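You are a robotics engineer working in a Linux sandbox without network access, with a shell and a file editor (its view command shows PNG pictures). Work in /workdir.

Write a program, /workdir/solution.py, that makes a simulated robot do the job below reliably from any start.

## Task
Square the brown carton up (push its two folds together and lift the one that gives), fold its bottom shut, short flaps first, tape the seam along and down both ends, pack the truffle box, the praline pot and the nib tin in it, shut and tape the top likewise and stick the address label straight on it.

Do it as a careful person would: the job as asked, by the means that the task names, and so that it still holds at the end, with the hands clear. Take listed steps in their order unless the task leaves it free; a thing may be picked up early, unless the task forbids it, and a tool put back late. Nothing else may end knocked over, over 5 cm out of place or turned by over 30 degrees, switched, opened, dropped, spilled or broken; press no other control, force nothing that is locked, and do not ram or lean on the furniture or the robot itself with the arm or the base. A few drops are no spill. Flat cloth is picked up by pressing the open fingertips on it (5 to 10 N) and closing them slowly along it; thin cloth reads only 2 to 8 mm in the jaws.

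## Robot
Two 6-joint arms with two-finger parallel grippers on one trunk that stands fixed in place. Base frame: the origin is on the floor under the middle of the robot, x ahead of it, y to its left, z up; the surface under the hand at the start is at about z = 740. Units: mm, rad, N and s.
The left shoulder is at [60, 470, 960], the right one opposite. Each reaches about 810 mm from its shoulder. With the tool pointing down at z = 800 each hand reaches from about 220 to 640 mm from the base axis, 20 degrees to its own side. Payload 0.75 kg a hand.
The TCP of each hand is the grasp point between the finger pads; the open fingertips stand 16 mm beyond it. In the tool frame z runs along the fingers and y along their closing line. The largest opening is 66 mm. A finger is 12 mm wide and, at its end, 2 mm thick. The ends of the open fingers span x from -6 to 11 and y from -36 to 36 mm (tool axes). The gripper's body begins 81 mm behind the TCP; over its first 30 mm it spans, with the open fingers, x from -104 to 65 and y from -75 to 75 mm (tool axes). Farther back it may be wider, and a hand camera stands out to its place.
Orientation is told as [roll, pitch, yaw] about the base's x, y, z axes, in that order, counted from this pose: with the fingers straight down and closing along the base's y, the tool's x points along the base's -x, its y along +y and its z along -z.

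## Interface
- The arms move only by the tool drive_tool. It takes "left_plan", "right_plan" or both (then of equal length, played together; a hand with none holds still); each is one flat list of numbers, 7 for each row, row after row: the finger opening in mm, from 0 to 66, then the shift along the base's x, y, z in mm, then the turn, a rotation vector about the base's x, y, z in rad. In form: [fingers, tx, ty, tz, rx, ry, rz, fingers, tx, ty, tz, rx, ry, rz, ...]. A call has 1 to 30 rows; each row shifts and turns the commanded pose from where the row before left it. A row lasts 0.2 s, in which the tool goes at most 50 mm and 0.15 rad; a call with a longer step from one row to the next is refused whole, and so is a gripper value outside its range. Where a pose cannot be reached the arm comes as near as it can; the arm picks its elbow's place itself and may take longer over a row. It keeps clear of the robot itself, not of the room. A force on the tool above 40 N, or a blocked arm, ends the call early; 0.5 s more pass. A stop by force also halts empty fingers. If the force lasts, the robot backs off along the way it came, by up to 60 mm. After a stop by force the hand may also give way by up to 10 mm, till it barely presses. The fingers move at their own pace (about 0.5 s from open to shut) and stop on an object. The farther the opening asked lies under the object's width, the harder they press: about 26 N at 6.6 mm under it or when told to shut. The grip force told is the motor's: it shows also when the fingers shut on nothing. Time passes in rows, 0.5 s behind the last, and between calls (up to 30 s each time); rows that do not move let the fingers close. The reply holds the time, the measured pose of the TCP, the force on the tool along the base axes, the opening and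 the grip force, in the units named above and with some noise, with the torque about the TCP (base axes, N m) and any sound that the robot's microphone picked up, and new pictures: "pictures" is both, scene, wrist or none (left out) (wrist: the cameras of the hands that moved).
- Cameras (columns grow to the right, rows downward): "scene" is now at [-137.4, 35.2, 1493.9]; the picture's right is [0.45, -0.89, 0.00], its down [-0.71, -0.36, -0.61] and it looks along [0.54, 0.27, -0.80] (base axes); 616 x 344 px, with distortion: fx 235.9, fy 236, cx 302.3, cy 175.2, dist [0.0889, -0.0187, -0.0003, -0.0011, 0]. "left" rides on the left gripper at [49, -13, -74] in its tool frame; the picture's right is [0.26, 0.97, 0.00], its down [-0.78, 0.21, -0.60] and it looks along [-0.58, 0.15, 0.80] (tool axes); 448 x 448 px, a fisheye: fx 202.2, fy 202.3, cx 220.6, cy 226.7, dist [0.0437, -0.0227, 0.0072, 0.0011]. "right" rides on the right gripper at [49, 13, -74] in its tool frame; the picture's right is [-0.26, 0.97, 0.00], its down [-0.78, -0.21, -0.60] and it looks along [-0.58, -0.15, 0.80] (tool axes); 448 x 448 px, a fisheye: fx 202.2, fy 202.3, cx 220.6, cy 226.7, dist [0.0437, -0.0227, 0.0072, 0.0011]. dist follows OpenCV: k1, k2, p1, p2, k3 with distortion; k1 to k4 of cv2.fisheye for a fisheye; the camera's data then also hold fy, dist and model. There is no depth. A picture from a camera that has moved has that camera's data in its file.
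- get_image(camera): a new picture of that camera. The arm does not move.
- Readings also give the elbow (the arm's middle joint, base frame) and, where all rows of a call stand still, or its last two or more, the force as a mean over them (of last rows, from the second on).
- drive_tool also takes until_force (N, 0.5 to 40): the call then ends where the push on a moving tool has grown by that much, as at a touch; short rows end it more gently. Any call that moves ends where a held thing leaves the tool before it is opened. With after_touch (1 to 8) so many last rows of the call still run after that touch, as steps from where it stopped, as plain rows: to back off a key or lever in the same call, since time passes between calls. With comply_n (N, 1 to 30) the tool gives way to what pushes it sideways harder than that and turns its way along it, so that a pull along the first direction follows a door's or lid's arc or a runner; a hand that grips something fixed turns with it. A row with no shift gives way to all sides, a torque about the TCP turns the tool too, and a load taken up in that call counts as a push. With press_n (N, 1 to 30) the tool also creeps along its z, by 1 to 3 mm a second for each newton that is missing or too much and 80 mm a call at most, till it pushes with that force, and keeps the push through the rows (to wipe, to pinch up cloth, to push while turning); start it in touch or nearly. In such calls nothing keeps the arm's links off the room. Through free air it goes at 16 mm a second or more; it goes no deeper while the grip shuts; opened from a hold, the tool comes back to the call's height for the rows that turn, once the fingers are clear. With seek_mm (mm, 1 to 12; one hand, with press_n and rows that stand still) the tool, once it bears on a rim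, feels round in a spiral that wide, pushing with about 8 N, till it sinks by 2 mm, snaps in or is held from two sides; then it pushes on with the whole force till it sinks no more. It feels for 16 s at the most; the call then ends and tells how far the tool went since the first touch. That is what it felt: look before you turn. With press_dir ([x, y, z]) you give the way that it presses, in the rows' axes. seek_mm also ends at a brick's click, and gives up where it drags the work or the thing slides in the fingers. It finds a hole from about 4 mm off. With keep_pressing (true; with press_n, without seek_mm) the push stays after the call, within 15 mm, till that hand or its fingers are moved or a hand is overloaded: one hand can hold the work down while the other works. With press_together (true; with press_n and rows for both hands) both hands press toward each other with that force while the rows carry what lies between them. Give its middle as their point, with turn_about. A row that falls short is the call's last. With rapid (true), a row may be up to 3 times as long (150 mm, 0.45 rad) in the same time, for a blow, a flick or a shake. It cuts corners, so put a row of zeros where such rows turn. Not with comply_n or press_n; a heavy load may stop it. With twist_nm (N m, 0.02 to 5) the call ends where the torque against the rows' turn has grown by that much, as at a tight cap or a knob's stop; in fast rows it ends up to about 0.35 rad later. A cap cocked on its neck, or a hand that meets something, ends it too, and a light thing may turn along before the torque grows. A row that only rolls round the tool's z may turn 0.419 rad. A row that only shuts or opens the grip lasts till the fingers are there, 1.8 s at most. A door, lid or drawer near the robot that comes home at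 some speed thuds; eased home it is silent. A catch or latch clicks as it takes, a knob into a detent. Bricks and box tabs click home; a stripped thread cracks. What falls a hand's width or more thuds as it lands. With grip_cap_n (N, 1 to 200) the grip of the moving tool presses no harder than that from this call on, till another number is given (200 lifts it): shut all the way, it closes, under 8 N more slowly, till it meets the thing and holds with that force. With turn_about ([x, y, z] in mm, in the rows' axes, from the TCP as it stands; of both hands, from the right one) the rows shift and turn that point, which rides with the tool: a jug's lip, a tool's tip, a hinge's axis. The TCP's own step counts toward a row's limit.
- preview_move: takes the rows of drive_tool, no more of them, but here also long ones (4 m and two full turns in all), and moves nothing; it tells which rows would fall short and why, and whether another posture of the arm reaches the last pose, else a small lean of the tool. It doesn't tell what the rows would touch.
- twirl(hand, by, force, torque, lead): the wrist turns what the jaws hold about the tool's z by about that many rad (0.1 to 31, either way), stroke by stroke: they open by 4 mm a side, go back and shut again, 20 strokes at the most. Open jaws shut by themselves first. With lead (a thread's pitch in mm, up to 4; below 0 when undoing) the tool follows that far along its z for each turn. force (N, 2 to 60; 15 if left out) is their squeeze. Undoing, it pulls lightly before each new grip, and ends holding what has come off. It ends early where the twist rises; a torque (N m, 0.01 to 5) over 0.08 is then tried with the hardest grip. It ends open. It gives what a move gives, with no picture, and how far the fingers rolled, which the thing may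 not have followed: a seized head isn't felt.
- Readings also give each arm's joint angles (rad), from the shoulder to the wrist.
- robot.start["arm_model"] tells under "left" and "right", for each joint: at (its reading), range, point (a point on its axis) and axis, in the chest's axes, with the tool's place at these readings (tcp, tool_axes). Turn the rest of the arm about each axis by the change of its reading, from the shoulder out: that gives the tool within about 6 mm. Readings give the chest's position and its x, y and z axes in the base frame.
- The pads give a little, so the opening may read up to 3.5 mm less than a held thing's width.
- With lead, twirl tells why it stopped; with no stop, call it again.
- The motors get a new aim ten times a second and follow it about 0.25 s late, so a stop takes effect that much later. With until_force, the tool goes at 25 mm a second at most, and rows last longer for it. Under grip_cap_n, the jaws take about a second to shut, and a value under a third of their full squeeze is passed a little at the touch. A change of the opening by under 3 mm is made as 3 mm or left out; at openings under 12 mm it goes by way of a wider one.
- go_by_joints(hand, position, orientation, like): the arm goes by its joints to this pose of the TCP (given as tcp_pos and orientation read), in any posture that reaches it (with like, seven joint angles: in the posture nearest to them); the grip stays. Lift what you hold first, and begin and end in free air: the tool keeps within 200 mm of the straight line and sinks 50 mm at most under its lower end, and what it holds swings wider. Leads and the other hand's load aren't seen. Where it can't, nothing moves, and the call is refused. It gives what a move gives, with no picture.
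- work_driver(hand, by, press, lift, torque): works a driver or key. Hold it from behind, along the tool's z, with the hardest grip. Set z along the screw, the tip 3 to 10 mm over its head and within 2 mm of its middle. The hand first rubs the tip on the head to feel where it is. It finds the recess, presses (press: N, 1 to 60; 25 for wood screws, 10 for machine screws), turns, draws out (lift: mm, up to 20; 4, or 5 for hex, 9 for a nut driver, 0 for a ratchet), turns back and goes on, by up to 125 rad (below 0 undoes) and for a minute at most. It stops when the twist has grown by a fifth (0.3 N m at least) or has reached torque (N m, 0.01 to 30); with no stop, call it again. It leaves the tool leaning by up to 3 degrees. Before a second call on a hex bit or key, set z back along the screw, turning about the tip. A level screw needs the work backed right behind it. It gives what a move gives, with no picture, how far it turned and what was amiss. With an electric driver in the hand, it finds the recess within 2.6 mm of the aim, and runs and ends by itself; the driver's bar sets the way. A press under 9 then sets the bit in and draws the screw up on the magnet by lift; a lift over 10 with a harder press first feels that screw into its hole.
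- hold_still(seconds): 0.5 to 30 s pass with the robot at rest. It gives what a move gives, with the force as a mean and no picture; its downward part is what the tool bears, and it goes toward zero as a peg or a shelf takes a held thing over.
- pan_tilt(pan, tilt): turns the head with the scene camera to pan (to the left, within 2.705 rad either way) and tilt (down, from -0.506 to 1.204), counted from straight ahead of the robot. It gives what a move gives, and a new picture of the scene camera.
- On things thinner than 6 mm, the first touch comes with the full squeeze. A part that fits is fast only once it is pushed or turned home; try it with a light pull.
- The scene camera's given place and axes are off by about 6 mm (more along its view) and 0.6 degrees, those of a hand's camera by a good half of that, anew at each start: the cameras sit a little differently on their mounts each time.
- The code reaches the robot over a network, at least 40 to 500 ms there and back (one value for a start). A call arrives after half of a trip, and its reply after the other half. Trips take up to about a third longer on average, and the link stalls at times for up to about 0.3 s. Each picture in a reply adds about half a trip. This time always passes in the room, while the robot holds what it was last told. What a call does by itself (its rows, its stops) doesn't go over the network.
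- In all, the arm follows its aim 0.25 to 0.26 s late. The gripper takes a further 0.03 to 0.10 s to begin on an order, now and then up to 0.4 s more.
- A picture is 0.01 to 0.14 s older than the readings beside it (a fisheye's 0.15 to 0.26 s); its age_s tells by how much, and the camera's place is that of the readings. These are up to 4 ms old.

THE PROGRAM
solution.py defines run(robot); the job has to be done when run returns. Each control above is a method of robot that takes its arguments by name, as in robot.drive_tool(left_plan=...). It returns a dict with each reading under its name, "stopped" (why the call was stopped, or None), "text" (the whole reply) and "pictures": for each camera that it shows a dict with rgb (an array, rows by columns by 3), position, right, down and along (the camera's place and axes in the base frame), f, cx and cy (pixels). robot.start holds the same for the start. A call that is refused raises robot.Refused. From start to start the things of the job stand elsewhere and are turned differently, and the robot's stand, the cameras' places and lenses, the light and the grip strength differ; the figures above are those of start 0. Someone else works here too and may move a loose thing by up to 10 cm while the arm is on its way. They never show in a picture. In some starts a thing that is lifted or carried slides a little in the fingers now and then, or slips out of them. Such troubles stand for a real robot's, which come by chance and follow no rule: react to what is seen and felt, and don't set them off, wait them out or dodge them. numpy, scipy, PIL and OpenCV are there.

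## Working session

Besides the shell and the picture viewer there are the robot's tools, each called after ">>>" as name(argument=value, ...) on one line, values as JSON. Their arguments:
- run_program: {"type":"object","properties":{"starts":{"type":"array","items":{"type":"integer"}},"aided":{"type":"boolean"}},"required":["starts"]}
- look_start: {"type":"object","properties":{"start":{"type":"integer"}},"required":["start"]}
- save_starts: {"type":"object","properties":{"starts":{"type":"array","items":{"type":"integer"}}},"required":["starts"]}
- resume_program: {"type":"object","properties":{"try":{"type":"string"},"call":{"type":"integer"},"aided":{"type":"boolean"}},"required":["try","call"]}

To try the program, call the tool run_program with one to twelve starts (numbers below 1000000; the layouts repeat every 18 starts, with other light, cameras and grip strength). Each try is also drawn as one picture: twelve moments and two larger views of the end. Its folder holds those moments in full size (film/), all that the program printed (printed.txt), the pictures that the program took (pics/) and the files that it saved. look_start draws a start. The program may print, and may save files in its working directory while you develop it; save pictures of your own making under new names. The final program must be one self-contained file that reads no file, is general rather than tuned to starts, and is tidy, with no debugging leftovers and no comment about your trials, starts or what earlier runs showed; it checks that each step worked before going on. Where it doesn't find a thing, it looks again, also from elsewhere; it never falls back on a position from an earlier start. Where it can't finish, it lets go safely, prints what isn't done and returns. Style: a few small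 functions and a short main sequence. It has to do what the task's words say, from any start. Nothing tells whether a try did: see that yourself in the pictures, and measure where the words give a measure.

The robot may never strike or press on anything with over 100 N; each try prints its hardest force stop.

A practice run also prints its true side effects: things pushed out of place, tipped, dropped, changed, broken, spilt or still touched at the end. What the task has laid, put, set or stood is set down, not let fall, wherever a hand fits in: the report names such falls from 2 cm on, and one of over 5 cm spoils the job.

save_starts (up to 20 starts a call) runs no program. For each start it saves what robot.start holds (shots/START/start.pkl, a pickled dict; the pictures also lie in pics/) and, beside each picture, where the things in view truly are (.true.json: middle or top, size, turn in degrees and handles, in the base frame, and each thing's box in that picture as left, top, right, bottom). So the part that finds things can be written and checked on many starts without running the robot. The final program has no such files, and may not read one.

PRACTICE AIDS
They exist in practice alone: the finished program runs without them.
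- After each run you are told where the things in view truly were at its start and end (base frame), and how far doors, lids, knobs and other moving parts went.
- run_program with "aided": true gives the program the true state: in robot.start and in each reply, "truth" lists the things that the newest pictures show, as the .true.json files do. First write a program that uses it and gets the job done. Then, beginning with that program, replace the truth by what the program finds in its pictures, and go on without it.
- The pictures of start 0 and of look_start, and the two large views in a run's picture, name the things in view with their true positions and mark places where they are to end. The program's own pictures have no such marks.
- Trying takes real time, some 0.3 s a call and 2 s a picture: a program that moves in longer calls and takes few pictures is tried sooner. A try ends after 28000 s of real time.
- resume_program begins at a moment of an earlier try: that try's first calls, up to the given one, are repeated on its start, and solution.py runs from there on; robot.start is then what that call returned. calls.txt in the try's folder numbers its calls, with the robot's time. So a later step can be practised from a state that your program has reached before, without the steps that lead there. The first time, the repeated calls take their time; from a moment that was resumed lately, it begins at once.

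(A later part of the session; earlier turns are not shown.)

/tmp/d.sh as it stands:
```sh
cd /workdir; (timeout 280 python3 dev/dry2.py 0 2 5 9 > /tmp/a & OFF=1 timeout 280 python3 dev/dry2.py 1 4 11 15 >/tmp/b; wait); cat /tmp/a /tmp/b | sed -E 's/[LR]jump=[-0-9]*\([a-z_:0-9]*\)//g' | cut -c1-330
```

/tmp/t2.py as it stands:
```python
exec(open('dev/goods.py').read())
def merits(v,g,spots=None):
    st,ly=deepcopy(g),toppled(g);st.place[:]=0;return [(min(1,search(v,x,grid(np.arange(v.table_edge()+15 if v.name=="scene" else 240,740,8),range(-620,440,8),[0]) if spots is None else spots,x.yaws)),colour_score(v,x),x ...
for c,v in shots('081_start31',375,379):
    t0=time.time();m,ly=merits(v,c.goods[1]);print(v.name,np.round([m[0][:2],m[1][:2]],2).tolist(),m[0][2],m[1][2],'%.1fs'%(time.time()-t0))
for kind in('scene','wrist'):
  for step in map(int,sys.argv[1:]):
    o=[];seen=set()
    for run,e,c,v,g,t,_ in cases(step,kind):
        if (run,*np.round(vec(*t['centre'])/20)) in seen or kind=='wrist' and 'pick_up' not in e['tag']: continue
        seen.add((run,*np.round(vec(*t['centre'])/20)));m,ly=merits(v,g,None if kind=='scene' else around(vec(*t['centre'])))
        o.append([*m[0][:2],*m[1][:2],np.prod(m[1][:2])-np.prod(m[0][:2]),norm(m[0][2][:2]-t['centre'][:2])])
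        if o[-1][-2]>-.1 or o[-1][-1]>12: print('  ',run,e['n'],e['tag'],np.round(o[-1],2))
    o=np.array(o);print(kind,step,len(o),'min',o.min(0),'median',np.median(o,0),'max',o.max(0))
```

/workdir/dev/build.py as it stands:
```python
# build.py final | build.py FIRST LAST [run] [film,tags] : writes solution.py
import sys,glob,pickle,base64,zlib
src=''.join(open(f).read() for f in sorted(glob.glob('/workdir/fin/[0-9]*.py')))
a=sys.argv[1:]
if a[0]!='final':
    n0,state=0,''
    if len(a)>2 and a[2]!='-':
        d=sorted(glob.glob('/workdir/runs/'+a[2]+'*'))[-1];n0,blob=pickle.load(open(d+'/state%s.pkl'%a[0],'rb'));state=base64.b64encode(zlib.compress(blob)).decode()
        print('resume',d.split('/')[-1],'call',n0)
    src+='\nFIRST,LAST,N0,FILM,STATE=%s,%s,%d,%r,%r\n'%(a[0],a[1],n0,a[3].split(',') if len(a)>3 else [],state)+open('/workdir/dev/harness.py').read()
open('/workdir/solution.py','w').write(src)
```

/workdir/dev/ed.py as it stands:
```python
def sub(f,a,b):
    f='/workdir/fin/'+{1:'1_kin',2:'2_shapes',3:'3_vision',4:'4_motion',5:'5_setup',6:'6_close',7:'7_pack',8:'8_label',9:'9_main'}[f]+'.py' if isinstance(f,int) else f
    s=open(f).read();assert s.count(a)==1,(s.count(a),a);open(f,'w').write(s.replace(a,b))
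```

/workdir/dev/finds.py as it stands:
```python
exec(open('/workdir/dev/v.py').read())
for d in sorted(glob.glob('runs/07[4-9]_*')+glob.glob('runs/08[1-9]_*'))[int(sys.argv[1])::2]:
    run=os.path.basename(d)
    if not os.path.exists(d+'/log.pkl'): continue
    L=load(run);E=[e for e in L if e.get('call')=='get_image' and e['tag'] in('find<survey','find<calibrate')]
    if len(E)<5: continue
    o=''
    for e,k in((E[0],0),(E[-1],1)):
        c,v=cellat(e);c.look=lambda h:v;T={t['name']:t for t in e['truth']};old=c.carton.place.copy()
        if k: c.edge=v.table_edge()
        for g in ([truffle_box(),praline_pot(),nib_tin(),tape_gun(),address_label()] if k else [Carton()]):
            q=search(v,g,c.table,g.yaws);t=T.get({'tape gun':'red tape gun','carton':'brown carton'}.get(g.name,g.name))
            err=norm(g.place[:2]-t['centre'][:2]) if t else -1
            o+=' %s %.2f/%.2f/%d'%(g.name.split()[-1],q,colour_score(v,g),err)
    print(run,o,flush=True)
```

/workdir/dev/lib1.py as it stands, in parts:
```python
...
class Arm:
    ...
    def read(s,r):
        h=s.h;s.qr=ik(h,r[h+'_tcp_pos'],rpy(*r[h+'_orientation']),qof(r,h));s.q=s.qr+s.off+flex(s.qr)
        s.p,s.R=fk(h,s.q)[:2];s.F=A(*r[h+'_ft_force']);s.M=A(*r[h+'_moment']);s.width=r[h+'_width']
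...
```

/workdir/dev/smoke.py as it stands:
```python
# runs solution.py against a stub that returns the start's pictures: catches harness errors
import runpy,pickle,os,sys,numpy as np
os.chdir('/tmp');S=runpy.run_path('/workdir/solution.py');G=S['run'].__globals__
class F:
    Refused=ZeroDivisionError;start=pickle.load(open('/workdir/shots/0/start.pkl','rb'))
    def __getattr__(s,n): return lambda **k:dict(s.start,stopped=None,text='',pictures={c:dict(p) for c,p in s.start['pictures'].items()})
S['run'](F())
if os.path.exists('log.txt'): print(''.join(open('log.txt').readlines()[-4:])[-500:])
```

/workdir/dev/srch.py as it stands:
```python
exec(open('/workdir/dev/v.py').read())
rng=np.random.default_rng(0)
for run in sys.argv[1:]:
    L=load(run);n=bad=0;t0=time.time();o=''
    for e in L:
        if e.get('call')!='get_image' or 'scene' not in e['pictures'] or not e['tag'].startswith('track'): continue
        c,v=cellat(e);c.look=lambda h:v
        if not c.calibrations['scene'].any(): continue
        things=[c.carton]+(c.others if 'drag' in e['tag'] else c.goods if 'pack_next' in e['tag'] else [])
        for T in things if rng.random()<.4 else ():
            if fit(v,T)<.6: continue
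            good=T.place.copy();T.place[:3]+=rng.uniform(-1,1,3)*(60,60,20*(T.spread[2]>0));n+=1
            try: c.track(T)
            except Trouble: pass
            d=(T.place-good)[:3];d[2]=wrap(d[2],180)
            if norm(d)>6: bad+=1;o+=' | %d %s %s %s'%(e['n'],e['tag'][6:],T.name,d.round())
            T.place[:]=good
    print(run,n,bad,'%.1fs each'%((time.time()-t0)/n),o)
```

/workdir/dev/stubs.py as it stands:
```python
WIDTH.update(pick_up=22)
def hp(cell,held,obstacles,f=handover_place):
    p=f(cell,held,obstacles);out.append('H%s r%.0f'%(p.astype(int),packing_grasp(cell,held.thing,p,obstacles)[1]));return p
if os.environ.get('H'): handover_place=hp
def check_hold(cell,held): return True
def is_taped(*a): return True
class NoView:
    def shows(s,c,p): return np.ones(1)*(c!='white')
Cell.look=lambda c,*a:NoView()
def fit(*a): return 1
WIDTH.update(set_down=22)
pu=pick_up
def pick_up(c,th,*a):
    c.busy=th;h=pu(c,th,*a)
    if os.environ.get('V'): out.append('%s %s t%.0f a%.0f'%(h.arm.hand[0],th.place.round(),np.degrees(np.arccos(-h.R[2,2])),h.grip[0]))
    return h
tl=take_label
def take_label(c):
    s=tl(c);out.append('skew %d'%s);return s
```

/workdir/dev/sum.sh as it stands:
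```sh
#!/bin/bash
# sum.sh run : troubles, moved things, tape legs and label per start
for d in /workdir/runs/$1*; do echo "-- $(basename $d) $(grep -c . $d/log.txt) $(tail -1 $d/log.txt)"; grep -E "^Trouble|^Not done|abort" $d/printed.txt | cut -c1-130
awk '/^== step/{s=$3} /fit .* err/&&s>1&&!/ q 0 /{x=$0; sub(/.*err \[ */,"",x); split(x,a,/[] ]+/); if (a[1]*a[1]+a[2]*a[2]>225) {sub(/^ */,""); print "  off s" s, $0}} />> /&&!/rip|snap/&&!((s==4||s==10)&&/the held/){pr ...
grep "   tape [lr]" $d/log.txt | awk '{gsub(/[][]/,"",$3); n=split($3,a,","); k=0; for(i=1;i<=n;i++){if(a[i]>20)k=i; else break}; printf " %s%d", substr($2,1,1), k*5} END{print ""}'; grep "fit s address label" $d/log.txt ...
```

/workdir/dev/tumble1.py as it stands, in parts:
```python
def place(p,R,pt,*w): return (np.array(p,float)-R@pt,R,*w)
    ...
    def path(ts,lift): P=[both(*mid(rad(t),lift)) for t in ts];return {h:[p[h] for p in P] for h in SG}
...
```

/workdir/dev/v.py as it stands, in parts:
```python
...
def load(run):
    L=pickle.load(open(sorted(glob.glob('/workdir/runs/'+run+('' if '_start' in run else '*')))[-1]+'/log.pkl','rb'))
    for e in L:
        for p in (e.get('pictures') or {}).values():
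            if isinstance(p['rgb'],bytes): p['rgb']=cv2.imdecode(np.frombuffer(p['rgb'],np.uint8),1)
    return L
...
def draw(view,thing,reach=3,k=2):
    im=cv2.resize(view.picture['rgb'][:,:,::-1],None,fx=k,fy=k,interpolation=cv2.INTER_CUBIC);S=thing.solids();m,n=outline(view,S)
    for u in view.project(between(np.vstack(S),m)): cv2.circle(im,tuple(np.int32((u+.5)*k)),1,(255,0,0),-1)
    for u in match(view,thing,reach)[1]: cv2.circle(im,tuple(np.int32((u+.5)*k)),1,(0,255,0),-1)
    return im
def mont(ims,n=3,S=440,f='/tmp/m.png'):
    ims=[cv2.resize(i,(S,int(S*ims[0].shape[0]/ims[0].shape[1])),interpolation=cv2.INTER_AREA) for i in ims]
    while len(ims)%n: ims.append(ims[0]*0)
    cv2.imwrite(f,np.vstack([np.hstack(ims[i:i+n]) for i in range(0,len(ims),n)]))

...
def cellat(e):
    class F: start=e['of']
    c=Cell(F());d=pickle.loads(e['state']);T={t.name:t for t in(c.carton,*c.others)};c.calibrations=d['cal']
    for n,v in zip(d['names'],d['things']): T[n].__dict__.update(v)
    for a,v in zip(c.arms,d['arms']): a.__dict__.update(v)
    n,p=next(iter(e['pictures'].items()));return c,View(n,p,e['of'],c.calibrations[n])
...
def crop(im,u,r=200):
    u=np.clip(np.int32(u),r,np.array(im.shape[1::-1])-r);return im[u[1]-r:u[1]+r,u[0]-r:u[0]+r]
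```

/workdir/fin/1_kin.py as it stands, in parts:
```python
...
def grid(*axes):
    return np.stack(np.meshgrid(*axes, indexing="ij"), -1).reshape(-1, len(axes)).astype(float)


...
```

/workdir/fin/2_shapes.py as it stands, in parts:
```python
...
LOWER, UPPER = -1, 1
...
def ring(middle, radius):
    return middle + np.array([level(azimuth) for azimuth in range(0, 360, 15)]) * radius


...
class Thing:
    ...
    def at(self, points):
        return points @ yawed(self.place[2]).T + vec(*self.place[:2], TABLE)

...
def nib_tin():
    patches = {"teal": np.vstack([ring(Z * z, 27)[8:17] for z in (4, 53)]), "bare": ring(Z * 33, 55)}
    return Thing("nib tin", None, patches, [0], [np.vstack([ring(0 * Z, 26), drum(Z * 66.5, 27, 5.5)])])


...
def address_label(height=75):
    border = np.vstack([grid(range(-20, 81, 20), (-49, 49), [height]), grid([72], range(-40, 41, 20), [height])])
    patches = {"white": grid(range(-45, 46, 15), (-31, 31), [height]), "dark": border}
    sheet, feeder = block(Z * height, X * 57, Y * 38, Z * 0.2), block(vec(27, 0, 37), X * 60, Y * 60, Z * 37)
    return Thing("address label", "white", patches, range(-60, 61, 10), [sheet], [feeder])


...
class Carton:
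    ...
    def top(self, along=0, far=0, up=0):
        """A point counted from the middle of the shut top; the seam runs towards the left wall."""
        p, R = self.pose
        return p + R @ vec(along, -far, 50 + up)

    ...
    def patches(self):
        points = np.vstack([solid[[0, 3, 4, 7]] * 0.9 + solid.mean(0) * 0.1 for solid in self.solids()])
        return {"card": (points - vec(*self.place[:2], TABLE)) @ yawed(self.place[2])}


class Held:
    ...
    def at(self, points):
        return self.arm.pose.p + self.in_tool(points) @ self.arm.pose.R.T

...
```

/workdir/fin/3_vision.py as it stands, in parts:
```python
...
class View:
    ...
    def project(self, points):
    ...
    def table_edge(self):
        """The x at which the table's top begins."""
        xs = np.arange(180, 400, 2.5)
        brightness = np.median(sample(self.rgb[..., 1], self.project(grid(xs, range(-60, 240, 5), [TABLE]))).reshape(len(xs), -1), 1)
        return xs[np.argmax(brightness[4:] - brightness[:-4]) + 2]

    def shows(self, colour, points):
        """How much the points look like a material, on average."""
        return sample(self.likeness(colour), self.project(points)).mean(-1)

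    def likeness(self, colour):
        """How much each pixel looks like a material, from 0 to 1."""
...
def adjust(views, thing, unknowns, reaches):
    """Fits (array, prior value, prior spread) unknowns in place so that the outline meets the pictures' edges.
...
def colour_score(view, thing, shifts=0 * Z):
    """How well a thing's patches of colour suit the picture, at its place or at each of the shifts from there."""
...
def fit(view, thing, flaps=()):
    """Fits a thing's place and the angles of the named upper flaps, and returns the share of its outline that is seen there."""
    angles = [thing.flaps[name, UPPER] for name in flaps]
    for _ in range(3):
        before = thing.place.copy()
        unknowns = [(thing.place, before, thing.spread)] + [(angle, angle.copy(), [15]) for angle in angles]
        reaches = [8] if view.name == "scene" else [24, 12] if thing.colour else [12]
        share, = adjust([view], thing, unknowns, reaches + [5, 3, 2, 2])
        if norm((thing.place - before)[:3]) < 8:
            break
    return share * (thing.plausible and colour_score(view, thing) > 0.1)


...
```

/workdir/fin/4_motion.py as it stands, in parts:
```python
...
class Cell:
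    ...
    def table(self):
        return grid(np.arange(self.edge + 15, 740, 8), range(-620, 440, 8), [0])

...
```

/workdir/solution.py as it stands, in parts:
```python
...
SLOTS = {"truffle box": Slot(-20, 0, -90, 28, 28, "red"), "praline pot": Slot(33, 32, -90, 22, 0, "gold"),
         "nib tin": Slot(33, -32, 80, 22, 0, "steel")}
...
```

```bash
cd /workdir && cat > /tmp/t3.py <<'EOF'
exec(open('dev/v.py').read())
L=load('079_start10');e=[e for e in L if e.get('call')=='get_image' and e['tag']=='find<calibrate'][-1]
c,v=cellat(e);c.edge=v.table_edge();t={t['name']:t for t in e['truth']}['nib tin'];print(t['centre'],c.edge)
g=nib_tin();s=colour_score(v,g,c.table);i=np.argsort(-s)[:4];print(c.table[i],s[i])
g.place[:2]=c.table[i[0],:2];u=v.project(g.at(Z*30));ims=[crop(draw(v,g,8,6),u*6,200)];print(fit(v,g),g.place);ims.append(crop(draw(v,g,3,6),u*6,200))
g.place[:2]=t['centre'][:2];print(fit(v,g),g.place);ims.append(crop(draw(v,g,3,6),u*6,200));mont(ims,3,400)
EOF
python3 /tmp/t3.py
```

```text
[381.0, 107.0, 776.0] 237.5
[[380.5 108.    0. ]
 [380.5 116.    0. ]
 [372.5 116.    0. ]
 [380.5 100.    0. ]] [0.79 0.7  0.67 0.67]
0.6379310344827587 [424.58 116.61   0.  ]
0.0 [425.24 116.48   0.  ]
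```

View /tmp/m.png

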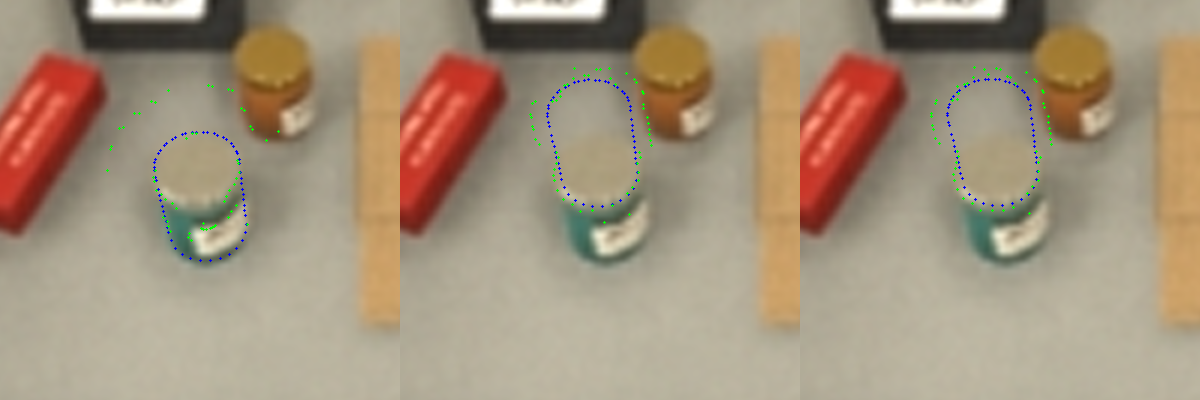

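```bash
cd /workdir && cat > /tmp/e.py <<'EOF'
exec(open('dev/ed.py').read())
sub(3,'''    angles = [thing.flaps[name, UPPER] for name in flaps]
''','''    angles = [thing.flaps[name, UPPER] for name in flaps]
    reaches = ([8, 5] if thing.colour else []) if view.name == "scene" else [24, 12, 5] if thing.colour else [12, 5]
''')
sub(3,'''        reaches = [8] if view.name == "scene" else [24, 12] if thing.colour else [12]
        share, = adjust([view], thing, unknowns, reaches + [5, 3, 2, 2])''','''        share, = adjust([view], thing, unknowns, reaches + [3, 2, 2])''')
EOF
python3 /tmp/e.py; sed -i 's/for g in (\[truffle_box(),praline_pot(),nib_tin(),tape_gun(),address_label()\] if k else \[Carton()\])/for g in ([nib_tin()] if k else [])/' dev/finds.py; (timeout 560 python3 dev/finds.py 0 > /tmp/a; timeout 560 python3 dev/finds.py 1 >> /tmp/a) & timeout 560 python3 /tmp/t2.py 9 > /tmp/b; wait; cat /tmp/a | awk '{printf "%s ", $3}'; echo; cat /tmp/b
```

```text
0.90/0.99/0 0.76/0.81/9 0.90/0.88/4 0.78/0.99/0 0.84/0.90/5 0.78/0.79/2 0.79/0.99/0 0.76/0.80/9 0.86/0.94/1 0.73/0.47/5 0.97/0.97/3 0.92/0.95/4 0.72/0.86/2 0.80/0.83/5 0.75/0.78/7 0.88/0.82/3 0.88/0.79/4 1.08/0.75/2 0.86/0.83/3 0.91/0.97/3 0.86/0.80/6 
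scene [[0.25, 0.54], [0.93, 0.92]] [292. 191.   0.] [309. 190. 113.] 1.8s
left [[0.39, 0.57], [0.71, 0.82]] [302. 224.   0.] [312. 187. 110.] 1.9s
scene 9 31 min [ 0.73  0.49  0.    0.09 -0.51  1.41] median [ 0.86  0.86  0.79  0.57 -0.3   4.24] max [ 1.    0.99  0.95  0.69 -0.11  7.81]
wrist 9 30 min [ 0.67  0.61  0.2   0.19 -0.74  1.  ] median [ 0.82  0.82  0.46  0.47 -0.45  5.  ] max [ 1.    0.99  0.76  0.58 -0.24  7.62]
```

```bash
cd /workdir && cat > /tmp/t3.py <<'EOF'
exec(open('dev/goods.py').read())
o={7:[],8:[],9:[]}
for run,s,e,last in D:
    if e['tag'].split('<')[0]!='pack_next' or 'right' not in e['pictures']: continue
    c,v=cellat(e);carton=c.carton;r=[]
    for name,slot in SLOTS.items():
        spots=[carton.top(slot.along+a,slot.far+f,-35) for a,f in grid(range(-30,31,6),range(-30,31,6))]
        r.append(v.shows(slot.top,np.array(spots)[:,None]+ring(0*Z,6)).max())
    o[s].append(r)
for s in o: print(s,len(o[s]),np.min(o[s],0),np.max(o[s],0))
EOF
python3 /tmp/t3.py; (timeout 500 python3 dev/srch.py 081_start20 081_start23 079_start10 > /tmp/a & timeout 500 python3 dev/srch.py 081_start25 079_start12 078_start8 > /tmp/b; wait; cat /tmp/a /tmp/b)
```

```text
7 13 [0.92 0.13 0.  ] [1.   0.27 0.05]
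8 12 [0.93 1.   0.  ] [1.   1.   0.46]
9 12 [0.88 1.   1.  ] [1. 1. 1.]
081_start20 26 0 0.9s each 
081_start23 29 0 0.1s each 
079_start10 18 0 0.5s each 
081_start25 51 0 0.2s each 
079_start12 23 0 0.2s each 
078_start8 47 0 0.2s each 
```

```bash
cd /workdir && cat dev/dry2.py | head -90; bash /tmp/d.sh
```

```text
# dry2.py [layouts] : runs the final modules against an ideal robot; prints the tightest margins per step. env OFF=seed for joint offsets
exec(open('/workdir/dev/v.py').read())
import traceback,warnings;warnings.simplefilter('ignore')
LAY=pickle.load(open('/workdir/dev/layouts.pkl','rb'));START=pickle.load(open('/workdir/shots/0/start.pkl','rb'))
def setq(c,a,q):
    p,R=forward(a.hand,q);c.reply[a.hand+'_tcp_pos']=p;c.reply[a.hand+'_orientation']=Rotation.from_matrix(R@DOWN.T).as_euler('xyz');c.reply[a.hand+'_joint angles']=np.insert(q,2,0)
def tag():
    f=sys._getframe(2)
    while f.f_code.co_name in('play','move','both','shift','grip','travel','park','roll','carry','come_to','push_long_flaps','hold_down'): f=f.f_back
    return '%s:%d'%(f.f_code.co_name,f.f_lineno)
def limb(a,q):
    P=chain(a.hand,q+a.calibration[6:12])[0];return np.linspace(P[2],P[4],7)
def note(k,v,t):
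    if v<W.get(k,(1e9,))[0]: W[k]=(v,t)
def play(c,tracks,hold,trim,**o):
    t=tag();N[0]+=1+len(next(iter(tracks.values())))//30;N[1]+=len(next(iter(tracks.values())))+hold+2.5
    for i in range(len(next(iter(tracks.values())))):
        for a,tr in tracks.items():
            q,w,push=tr[i];h=a.hand[0].upper();note(h+'jump',-abs(q-a.aim).max()*100+25,t);a.row(q,w,push,a.bias);p,R=a.goal[:2];wr=p-R[:,2]*200;sp=norm(wr-shoulder(a.hand))
            note(h+'lim',100*margin(q),t+'q%d'%(1+np.argmin(np.minimum(q-LOWEST,HIGHEST-q))));note(h+'q5',100*q[4]-10,t);note(h+'reach',min(603-sp,sp-160),t);note(h+'deck',max(wr[0]-205,wr[2]-860),t)
            H=a.points(Aim(p,R,w))
            for th in c.others:
                if not(th is getattr(c,'busy',0) and step not in(turn_over,fold_top)) and not(th is c.label and step is stick_label): note(h+th.name.split()[-1],distance(th,H),t)
            if step in(pack_next,stick_label) and 'set_down' not in t and 'lay_label' not in t: note(h+'carton',distance(c.carton,H),t)
        if i%2==0:
            A,B=[a.points(a.goal._replace(opening=a.opening)) for a in c.arms];LA,LB=[limb(a,a.aim) for a in c.arms];d=lambda u,v:norm(u[:,None]-v,axis=2).min()
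            note('arms',min(d(A,B)-15,d(A,LB)-40,d(LA,B)-40,d(LA,LB)-70),t)
    for a in tracks: setq(c,a,a.aim);c.reply[a.hand+'_width']=a.opening if a.opening>0 else WIDTH.get(t.split(':')[0],3)
EDGE=[269,271,321,286,234,329,241,281,274,231,229,294,281,239,274,234,284,274]
WIDTH={};SKIP=set()
d0=drag_into_place
def drag_into_place(c): d0(c);c.dragged=c.carton.place[:3].copy()
Cell.play=play;Cell.track=lambda c,*a,**k:0;Cell.wait=lambda *a:0;Cell.look=lambda c,*a:[0]*len(a)
def find(c,th,*a): th.place[:3]=[v for n,v in LAY[k].items() if n.endswith(th.name.split()[-1])][0]
Cell.find=find
class Fake:
    Refused=ZeroDivisionError
    def __getattr__(s,n): return lambda **k:0
if os.path.exists('/workdir/dev/stubs.py'): exec(open('/workdir/dev/stubs.py').read())
for k in [int(x) for x in sys.argv[1:]] or range(18):
    f=Fake();f.start=dict(START);c=Cell(f);out=[];N=[0,0]
    if os.environ.get('OFF'):
        for a in c.arms: a.calibration[6:12]=np.random.default_rng([k,int(os.environ['OFF']),HANDS[a.hand]+1]).normal(size=6)*ARM_SPREAD[6:12]
    for i,(name,step) in enumerate(STEPS):
        if step is calibrate:
            c.edge=EDGE[k]+float(os.environ.get('E',5))
            for th in c.others: c.find(th)
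            continue
        if os.environ.get('SKIP') and 1<i<int(os.environ['SKIP']):
            if i>6 and c.goods: c.goods.pop()
            if i>9: c.carton.fold(WALLS,90)
            c.carton.place[:]=391,-164,124,90;c.carton.standing=True
            for w in WALLS: c.carton.flaps[w,LOWER][0]=90
            continue
        if i>int(os.environ.get('L',99)): break
        W={}
        try: step(c)
        except Exception: out.append(traceback.format_exc()[-400:]);break
        if step is square_up and os.environ.get('V'): out.append(str(c.dragged))
        if i>=int(os.environ.get('F',0)): out+=['%s=%.0f(%s)'%(n,v,t) for n,(v,t) in W.items() if v<float(os.environ.get('M',8))]
    print(k,*out,'| calls %d t %.0f'%(N[0],N[1]*.2) if os.environ.get('V') else '')
0   Rq5=7(set_down:245)  Lq5=7(fold_short_flaps:28)  skew 5 
2   Rq5=7(set_down:245)  Lq5=7(fold_short_flaps:28)  skew 5 
5 Lq5=7(overbend:139)   Rq5=7(set_down:245)  Lq5=7(fold_short_flaps:28)  skew -20 
9  Rlim=8(pick_up:215q4)  Rq5=7(set_down:245)  Lq5=7(fold_short_flaps:28)  skew 5 
1 Llim=3(square_up:116q2) Lreach=6(square_up:116)   Rq5=6(set_down:245)  Lq5=4(fold_short_flaps:28)  skew 10 
4   Rq5=-1(set_down:245)  Lq5=4(fold_short_flaps:28)  skew -45 Lcarton=1(take_label:30) 
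11    Lq5=7(fold_short_flaps:28)  skew 5 
15   Llabel=6(pick_up:215) Rq5=5(set_down:245)  Lq5=7(fold_short_flaps:28)  skew 5 
```

```bash
cd /workdir; python3 dev/build.py 2 4 081_start19 overbend && timeout 250 python3 dev/smoke.py | tail -5; cat dev/lg.sh
```

```text
resume 081_start19 call 69
214 travel<park R[269,-88,1085] e[-51,342,25] F[0,2,0] w66.0 
215 manages<stand_back L[301,189,1090] e[0,0,0] F[1,0,0] w66.0 
216 travel<park L[301,189,1090] e[-19,-241,30] F[1,0,0] w66.0 
== end call 216 cpu 63

#!/bin/bash
# lg.sh [run] : prints a run's log, shortened
d=$(ls -d /workdir/runs/${1:-}* | tail -1); sed 's/<go//; s/<lambda>//; s/<fold_bottom//; s/<fold_top//; s/<run_tape//; s/<tape_seam//; s/fold_short_flaps/shorts/; s/push_long_flaps/longs/; s/release_long_flaps/release/' $d/log.txt | cut -c1-${W:-150}
```

>>> resume_program(try="081_start19", call=69, aided=true)

```text
start 19: the program ran to its end; ended at 370 s after 101 calls; force stops 0; side effects: none; picture: runs/082_start19/film.png
truly, at the start (base frame, mm): truffle box middle [495.0, 131.0, 757.0], turned 169.0 degrees; brown carton inside top [438.0, -55.0, 818.0], turned -90.0 degrees; praline pot middle [369.0, 118.0, 773.0], turned -7.0 degrees; nib tin middle [342.0, 278.0, 776.0], turned -19.0 degrees; address label middle [615.0, 200.0, 815.0], turned -90.0 degrees; brown carton front bottom flap middle [394.0, -55.0, 742.0], turned to 0.0 degrees (shut 90.0, open 0.0); brown carton left bottom flap middle [398.0, -20.0, 748.0], turned to 0.0 degrees (shut 90.0, open 0.0); brown carton back bottom flap middle [394.0, -205.0, 751.0], turned to 0.0 degrees (shut 90.0, open 0.0); brown carton left wall middle [480.0, -20.0, 748.0], turned to 2.0 degrees (shut 90.0, open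 0.0); brown carton back wall middle [480.0, -205.0, 751.0], turned to 178.0 degrees (shut 90.0, open 0.0); brown carton left top flap middle [562.0, -20.0, 748.0], turned to 0.0 degrees (shut 90.0, open 0.0); brown carton front top flap middle [566.0, -55.0, 742.0], turned to 0.0 degrees (shut 90.0, open 0.0); brown carton back top flap middle [566.0, -205.0, 751.0], turned to 0.0 degrees (shut 90.0, open 0.0); label feeder middle [641.0, 200.0, 777.0], turned -90.0 degrees
truly, at the end (base frame, mm): brown carton middle [343.0, -206.0, 864.0], turned -54.0 degrees; truffle box middle [495.0, 131.0, 757.0], turned 169.0 degrees; brown carton inside top [405.0, -161.0, 906.0], turned -54.0 degrees; praline pot middle [369.0, 118.0, 773.0], turned -7.0 degrees; nib tin middle [342.0, 278.0, 776.0], turned -19.0 degrees; address label middle [615.0, 200.0, 815.0], turned -90.0 degrees; brown carton front bottom flap middle [367.0, -188.0, 935.0], turned to 52.4 degrees (shut 90.0, open 0.0); brown carton right bottom flap middle [451.0, -221.0, 909.0], turned to 88.4 degrees (shut 90.0, open 0.0); brown carton right wall middle [472.0, -253.0, 864.0], turned to 88.3 degrees (shut 90.0, open 0.0); brown carton back bottom flap middle [445.0, -137.0, 935.0], turned to 52.4 degrees (shut 90.0, open 0.0); red tape gun middle [504.0, -466.0, 769.0], turned 10.0 degrees; brown carton left bottom flap middle [362.0, -104.0, 908.0], turned to 89.6 degrees (shut 90.0, open 0.0); brown carton front top flap middle [344.0, -206.0, 778.0], turned to 1.4 degrees (shut 90.0, open 0.0); brown carton right top flap middle [472.0, -253.0, 782.0], turned to 0.0 degrees (shut 90.0, open 0.0); brown carton back wall middle [469.0, -119.0, 864.0], turned to 91.7 degrees (shut 90.0, open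 0.0); brown carton left wall middle [340.0, -72.0, 864.0], turned to 88.3 degrees (shut 90.0, open 0.0)
truly, parts that move: brown carton front bottom flap turns from 90 (shut) to 0 (open) degrees: 0 at the start, 0 to 90.3 on the way, 52.4 at the end; brown carton left bottom flap turns from 90 (shut) to 0 (open) degrees: 0 at the start, 0 to 149.8 on the way, 89.6 at the end; brown carton back bottom flap turns from 90 (shut) to 0 (open) degrees: 0 at the start, 0 to 90.3 on the way, 52.4 at the end; brown carton left wall turns from 90 (shut) to 0 (open) degrees: 2 at the start, 2 to 135 on the way, 88.3 at the end; brown carton back wall turns from 90 (shut) to 0 (open) degrees: 178 at the start, 45 to 178 on the way, 91.7 at the end; brown carton left top flap turns from 90 (shut) to 0 (open) degrees: 0 at the start, 0 to 0 on the way, -0 at the end; brown carton front top flap turns from 90 (shut) to 0 (open) degrees: 0 at the start, -0.1 to 5 on the way, 1.4 at the end; brown carton back top flap turns from 90 (shut) to 0 (open) degrees: 0 at the start, -0.7 to 1.2 on the way, 1.2 at the end
```

```bash
cd /workdir && bash dev/lg.sh | grep -E "overbend|fit|>>" | head -30
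```

```text
  70 fit s carton [475,-131,89,2] q 100 
  72 fit s carton [475,-130,89,2] q 101 err [-5.1 -0.3 -0.7  0. ] z746
  78 fit s carton [414,-172,85,2] q 101 
  81 fit s carton [415,-172,85,2] q 100 err [-5.1 -1.  -0.7  0. ] z746
  93 fit s carton [418,-207,81,98] q 103 err [-1.1 -1.9 -0.6 -1.8] z822
95 overbend<square_up L[429,-112,941] e[0,0,3] F[-7,9,1] w66.0 | lw=98 [414,-198,83,98,818]
96 overbend<square_up L[430,-112,921] e[1,-1,2] F[1,-1,3] w66.0 | lw=98 [414,-198,83,98,818]
97 overbend<square_up L[430,-111,912] e[1,0,2] F[2,0,7] w66.0 | lw=99 [414,-196,83,99,818]
98 overbend<square_up L[442,-24,861] e[0,2,-7] F[7,-6,-1] w66.0 R[420,-228,868] e[5,0,3] F[-5,-4,4] w66.0 | lw=135 [421,-145,82,135,806]
100 overbend<square_up L[440,-36,915] e[0,0,-4] F[4,-3,-4] w66.0 | lw=130 [422,-147,82,130,801]
102 overbend<square_up R[390,-409,954] e[4,2,6] F[0,1,-3] w66.0 | lw=92 [418,-175,81,92,819]
103 overbend<square_up R[391,-409,955] e[5,2,6] F[0,1,-4] w66.0 | lw=92 [418,-175,81,92,819]
  104 fit s carton [414,-169,81,87] q 89 err [-3.7  6.1 -0.1 -5.2] z819
  104 fit s carton [414,-175,81,92] q 94 err [-4.   0.4 -0.3 -0.5] z819
  106 fit s carton [413,-179,81,96] q 90 err [-5.2 -4.1 -0.5  3.2] z819
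  115 fit s carton [392,-159,128,91] q 95 err [-6.  -0.3 -0.6  1.6] z864
  118 fit s carton [392,-159,128,91] q 95 err [-5.6 -0.4 -0.5  2.1] z864
  131 fit s carton [393,-162,128,93] q 98 err [-6.1  0.9 -0.3  5.4] z864
   >> stopped in row 4 (right hand): the held thing left the tool; the commanded pose is now the measured one
  141 fit s carton [396,-158,128,93] q 97 err [-5.8  0.   0.   5.2] z864
   >> stopped in row 3 (right hand): the held thing left the tool; the commanded pose is now the measured one
  152 fit s carton [402,-162,129,93] q 93 err [-5.   0.4 -0.   5.7] z864
  170 fit s carton [401,-163,126,91] q 99 err [-4.8 -0.5 -0.2  3. ] z864 flaps [53,53] bbf=52 fbf=52 lbf=90 lw=88 rbf=88
```

```bash
cd /workdir; python3 dev/build.py 10 12 081_start23 fold_top
```

```text
resume 081_start23 call 421
```

>>> resume_program(try="081_start23", call=421, aided=true)

```text
start 23: the program ran to its end; ended at 1363 s after 230 calls; force stops 0; side effects: none; picture: runs/083_start23/film.png
truly, at the start (base frame, mm): truffle box middle [505.0, 219.0, 757.0], turned 112.0 degrees; brown carton inside top [465.0, -53.0, 818.0], turned -90.0 degrees; praline pot middle [396.0, 134.0, 773.0], turned 70.0 degrees; nib tin middle [405.0, 275.0, 776.0], turned -57.0 degrees; address label middle [680.0, 173.0, 815.0], turned -54.0 degrees; brown carton back bottom flap middle [422.0, -203.0, 751.0], turned to 0.0 degrees (shut 90.0, open 0.0); brown carton front bottom flap middle [421.0, -54.0, 742.0], turned to 0.0 degrees (shut 90.0, open 0.0); brown carton left bottom flap middle [425.0, -18.0, 748.0], turned to 0.0 degrees (shut 90.0, open 0.0); brown carton back wall middle [508.0, -203.0, 751.0], turned to 178.0 degrees (shut 90.0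, open 0.0); brown carton left wall middle [507.0, -18.0, 748.0], turned to 2.0 degrees (shut 90.0, open 0.0); brown carton back top flap middle [594.0, -202.0, 751.0], turned to 0.0 degrees (shut 90.0, open 0.0); brown carton left top flap middle [589.0, -17.0, 748.0], turned to 0.0 degrees (shut 90.0, open 0.0); brown carton front top flap middle [594.0, -52.0, 742.0], turned to 0.0 degrees (shut 90.0, open 0.0); label feeder middle [701.0, 188.0, 777.0], turned -54.0 degrees
truly, at the end (base frame, mm): brown carton middle [455.0, -111.0, 790.0], turned -57.0 degrees; address label middle [414.0, -136.0, 840.0], turned -145.0 degrees; brown carton right top flap middle [432.0, -218.0, 834.0], turned to 89.9 degrees (shut 90.0, open 0.0); brown carton back top flap middle [362.0, -180.0, 838.0], turned to 90.1 degrees (shut 90.0, open 0.0); brown carton right wall middle [454.0, -249.0, 790.0], turned to 87.5 degrees (shut 90.0, open 0.0); brown carton back wall middle [330.0, -201.0, 790.0], turned to 92.5 degrees (shut 90.0, open 0.0); brown carton front top flap middle [423.0, -132.0, 838.0], turned to 90.2 degrees (shut 90.0, open 0.0); brown carton left top flap middle [353.0, -94.0, 834.0], turned to 89.9 degrees (shut 90.0, open 0.0); red tape gun middle [620.0, -463.0, 769.0], turned 10.0 degrees
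truly, parts that move: brown carton back bottom flap turns from 90 (shut) to 0 (open) degrees: 0 at the start, 0 to 90.3 on the way, 90.1 at the end; brown carton front bottom flap turns from 90 (shut) to 0 (open) degrees: 0 at the start, 0 to 90.3 on the way, 90 at the end; brown carton left bottom flap turns from 90 (shut) to 0 (open) degrees: 0 at the start, 0 to 145.6 on the way, 89.7 at the end; brown carton back wall turns from 90 (shut) to 0 (open) degrees: 178 at the start, 45 to 178 on the way, 92.5 at the end; brown carton left wall turns from 90 (shut) to 0 (open) degrees: 2 at the start, 2 to 135 on the way, 87.5 at the end; brown carton back top flap turns from 90 (shut) to 0 (open) degrees: 0 at the start, -1.3 to 90.4 on the way, 90.1 at the end; brown carton left top flap turns from 90 (shut) to 0 (open) degrees: 0 at the start, 0 to 99.8 on the way, 89.9 at the end; brown carton front top flap turns from 90 (shut) to 0 (open) degrees: 0 at the start, -1.1 to 90.3 on the way, 90.2 at the end
Trouble with sticking the label on: the label does not lie flat on the carton.
Trouble with sticking the label on: the label does not lie flat on the carton.
Trouble with sticking the label on: the label does not lie flat on the carton.
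Trouble with sticking the label on: the label does not lie flat on the carton.
Not done: sticking the label on.
```

```bash
cd /workdir; bash dev/sum.sh 083; bash dev/lg.sh 083 | grep -E "label|fit" | tail -22 | cut -c1-140; cat > /tmp/t3.py <<'EOF'
exec(open('dev/v.py').read())
L=load('083');E=[e for e in L if e.get('call')=='get_image' and e['tag'].startswith('stick_label')]
c,v=cellat(E[0]);s=address_label(100);s.place[:]=*c.carton.top(0,30)[:2],c.carton.place[2]
u=v.project(s.at(Z*100));ims=[crop(cv2.resize(v.picture['rgb'][:,:,::-1],None,fx=4,fy=4,interpolation=cv2.INTER_CUBIC),u*4,220),crop(draw(v,s,8,4),u*4,220)]
ims.append(crop(cv2.cvtColor(cv2.resize(np.uint8(v.likeness('white')*255),None,fx=4,fy=4),cv2.COLOR_GRAY2BGR),u*4,220))
print(fit(v,s),s.place,c.carton.place,{k:round(float(v.shows(k,s.at(p))),2) for k,p in s.patches.items()});mont(ims,3,420)
EOF
python3 /tmp/t3.py
```

```text
-- 083_start23 303 == end call 651 cpu 49
Trouble with sticking the label on: the label does not lie flat on the carton.
Trouble with sticking the label on: the label does not lie flat on the carton.
Trouble with sticking the label on: the label does not lie flat on the carton.
Trouble with sticking the label on: the label does not lie flat on the carton.
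Not done: sticking the label on.
  off s12 589 fit l address label [553,104,-12] q 26 err [-127.4  -68.8  -48.4] z815
 l65 r35
  647 fit s address label [412,-137,126] q 0 err [-2.  -0.8  0.7] z840
  638 fit s carton [391,-158,125,87] q 65 err [-1.6 -1.8  2.  -0.7] z790
  638 fit s carton [390,-156,125,88] q 66 err [-2.3 -0.1  1.1  0.9] z790
  638 fit s carton [390,-156,124,88] q 69 err [-2.1 -0.   0.8  0.9] z790
  638 fit s carton [392,-157,124,87] q 80 err [-0.9 -1.2  1.1 -0.4] z790
== step 12 sticking the label on call 638 cpu 35
  639 fit s carton [392,-157,124,87] q 80 err [-0.8 -1.2  1.  -0.3] z790
  640 fit s address label [412,-137,126] q 0 err [-1.9 -0.8  0.6] z840
  File "solution.py", line 1500, in stick_label
    require(fit(cell.look("scene"), stuck) > 0.4, "the label does not lie flat on the carton")
<run_path>.Trouble: the label does not lie flat on the carton
  645 fit s carton [392,-157,124,87] q 80 err [-0.8 -1.2  1.  -0.5] z790
  645 fit s carton [390,-156,125,88] q 55 err [-2.  -0.6  1.2  0.4] z790
  645 fit s carton [391,-158,125,87] q 65 err [-1.5 -1.9  1.9 -0.9] z790
  645 fit s carton [390,-156,125,88] q 67 err [-2.2 -0.4  1.2  0.5] z790
  645 fit s carton [391,-156,124,88] q 70 err [-1.9 -0.3  0.8  0.6] z790
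  645 fit s carton [392,-157,124,87] q 80 err [-0.8 -1.2  1.  -0.5] z790
== step 12 sticking the label on call 645 cpu 48
  646 fit s carton [392,-157,124,87] q 81 err [-1.  -1.1  1.  -0.4] z790
  647 fit s address label [412,-137,126] q 0 err [-2.  -0.8  0.7] z840
  File "solution.py", line 1500, in stick_label
    require(fit(cell.look("scene"), stuck) > 0.4, "the label does not lie flat on the carton")
<run_path>.Trouble: the label does not lie flat on the carton
0.0 [ 412.11 -136.83  125.63] [ 391.55 -157.07  124.45   87.09] {'white': 1.0, 'dark': 0.0}
```

View /tmp/m.png

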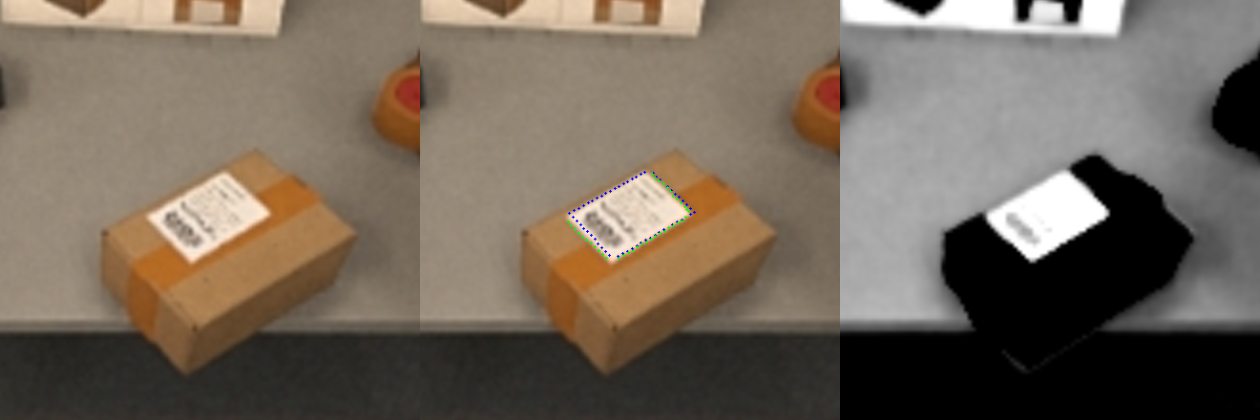

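```bash
cd /workdir && bash dev/lg.sh 083 | grep -E -A8 "^  587|^  586" | head -14 | cut -c1-140; cat > /tmp/t3.py <<'EOF'
exec(open('dev/v.py').read())
ims=[]
for d in sorted(glob.glob('runs/07[6-9]_*')+glob.glob('runs/08[1-9]_*')):
    run=os.path.basename(d)
    if 'take_label' not in open(d+'/log.txt').read(): continue
    for e in load(run):
        if e.get('call')=='get_image' and e['tag']=='track<take_label' and 'left' in e['pictures']:
            c,v=cellat(e);s=c.label;p=s.place.copy();im=draw(v,s,12);q=fit(v,s)
            print(run,round(q,2),s.place-p,{k:round(float(v.shows(k,s.at(p))),2) for k,p in s.patches.items()})
            if q<.6 or len(ims)<1: ims+=[im,draw(v,s),cv2.cvtColor(np.uint8(v.likeness('white')*255),cv2.COLOR_GRAY2BGR)]
mont(ims[:9],3,400)
EOF
python3 /tmp/t3.py
```

```text
  587 fit s address label [675,173,35] q 100 err [-5.4 -0.4 -1.3] z815
588 travel<take_label L[581,127,841] e[0,-1,-1] F[-3,3,2] w24.3 
  589 fit l address label [675,170,33] q 0 err [-4.7 -3.4 -3. ] z815
  589 fit l address label [553,104,-12] q 26 err [-127.4  -68.8  -48.4] z815
  590 fit s address label [679,175,35] q 84 err [-1.1  1.6 -1.3] z815
591 take_label<lay_label L[608,138,815] e[-1,1,-2] F[-6,5,3] w24.3 
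592 take_label<lay_label L[633,142,816] e[0,-1,-1] F[-7,6,4] w24.3 
593 take_label<lay_label L[635,142,824] e[1,-1,7] F[-7,3,8] w0.0 
594 take_label<lay_label L[560,94,863] e[1,2,-4] F[5,-6,-4] w0.0 
076_start6 0.4 [-2.98  0.57 -0.76] {'white': 1.0, 'dark': 0.2}
077_start4 0.47 [-1.86 -1.26 -1.76] {'white': 1.0, 'dark': 0.14}
077_start9 0.83 [-2.64  0.13 -0.04] {'white': 1.0, 'dark': 0.49}
078_start11 0.4 [2.4  2.47 0.5 ] {'white': 1.0, 'dark': 0.18}
078_start8 0.0 [-2.21  3.88 -2.14] {'white': 1.0, 'dark': 0.0}
079_start10 0.5 [-0.87  1.3  -0.1 ] {'white': 1.0, 'dark': 0.24}
079_start12 0.47 [ 1.79 -1.06 -0.03] {'white': 1.0, 'dark': 0.33}
079_start17 0.66 [-3.21  0.49 -0.22] {'white': 0.99, 'dark': 0.35}
081_start20 0.48 [ 2.74  1.99 -0.46] {'white': 1.0, 'dark': 0.44}
081_start21 0.53 [-0.79 -0.51  0.74] {'white': 1.0, 'dark': 0.26}
081_start25 0.57 [ 4.68  0.14 -1.22] {'white': 1.0, 'dark': 0.35}
083_start23 0.0 [ 0.64 -2.94 -1.72] {'white': 1.0, 'dark': 0.0}
```

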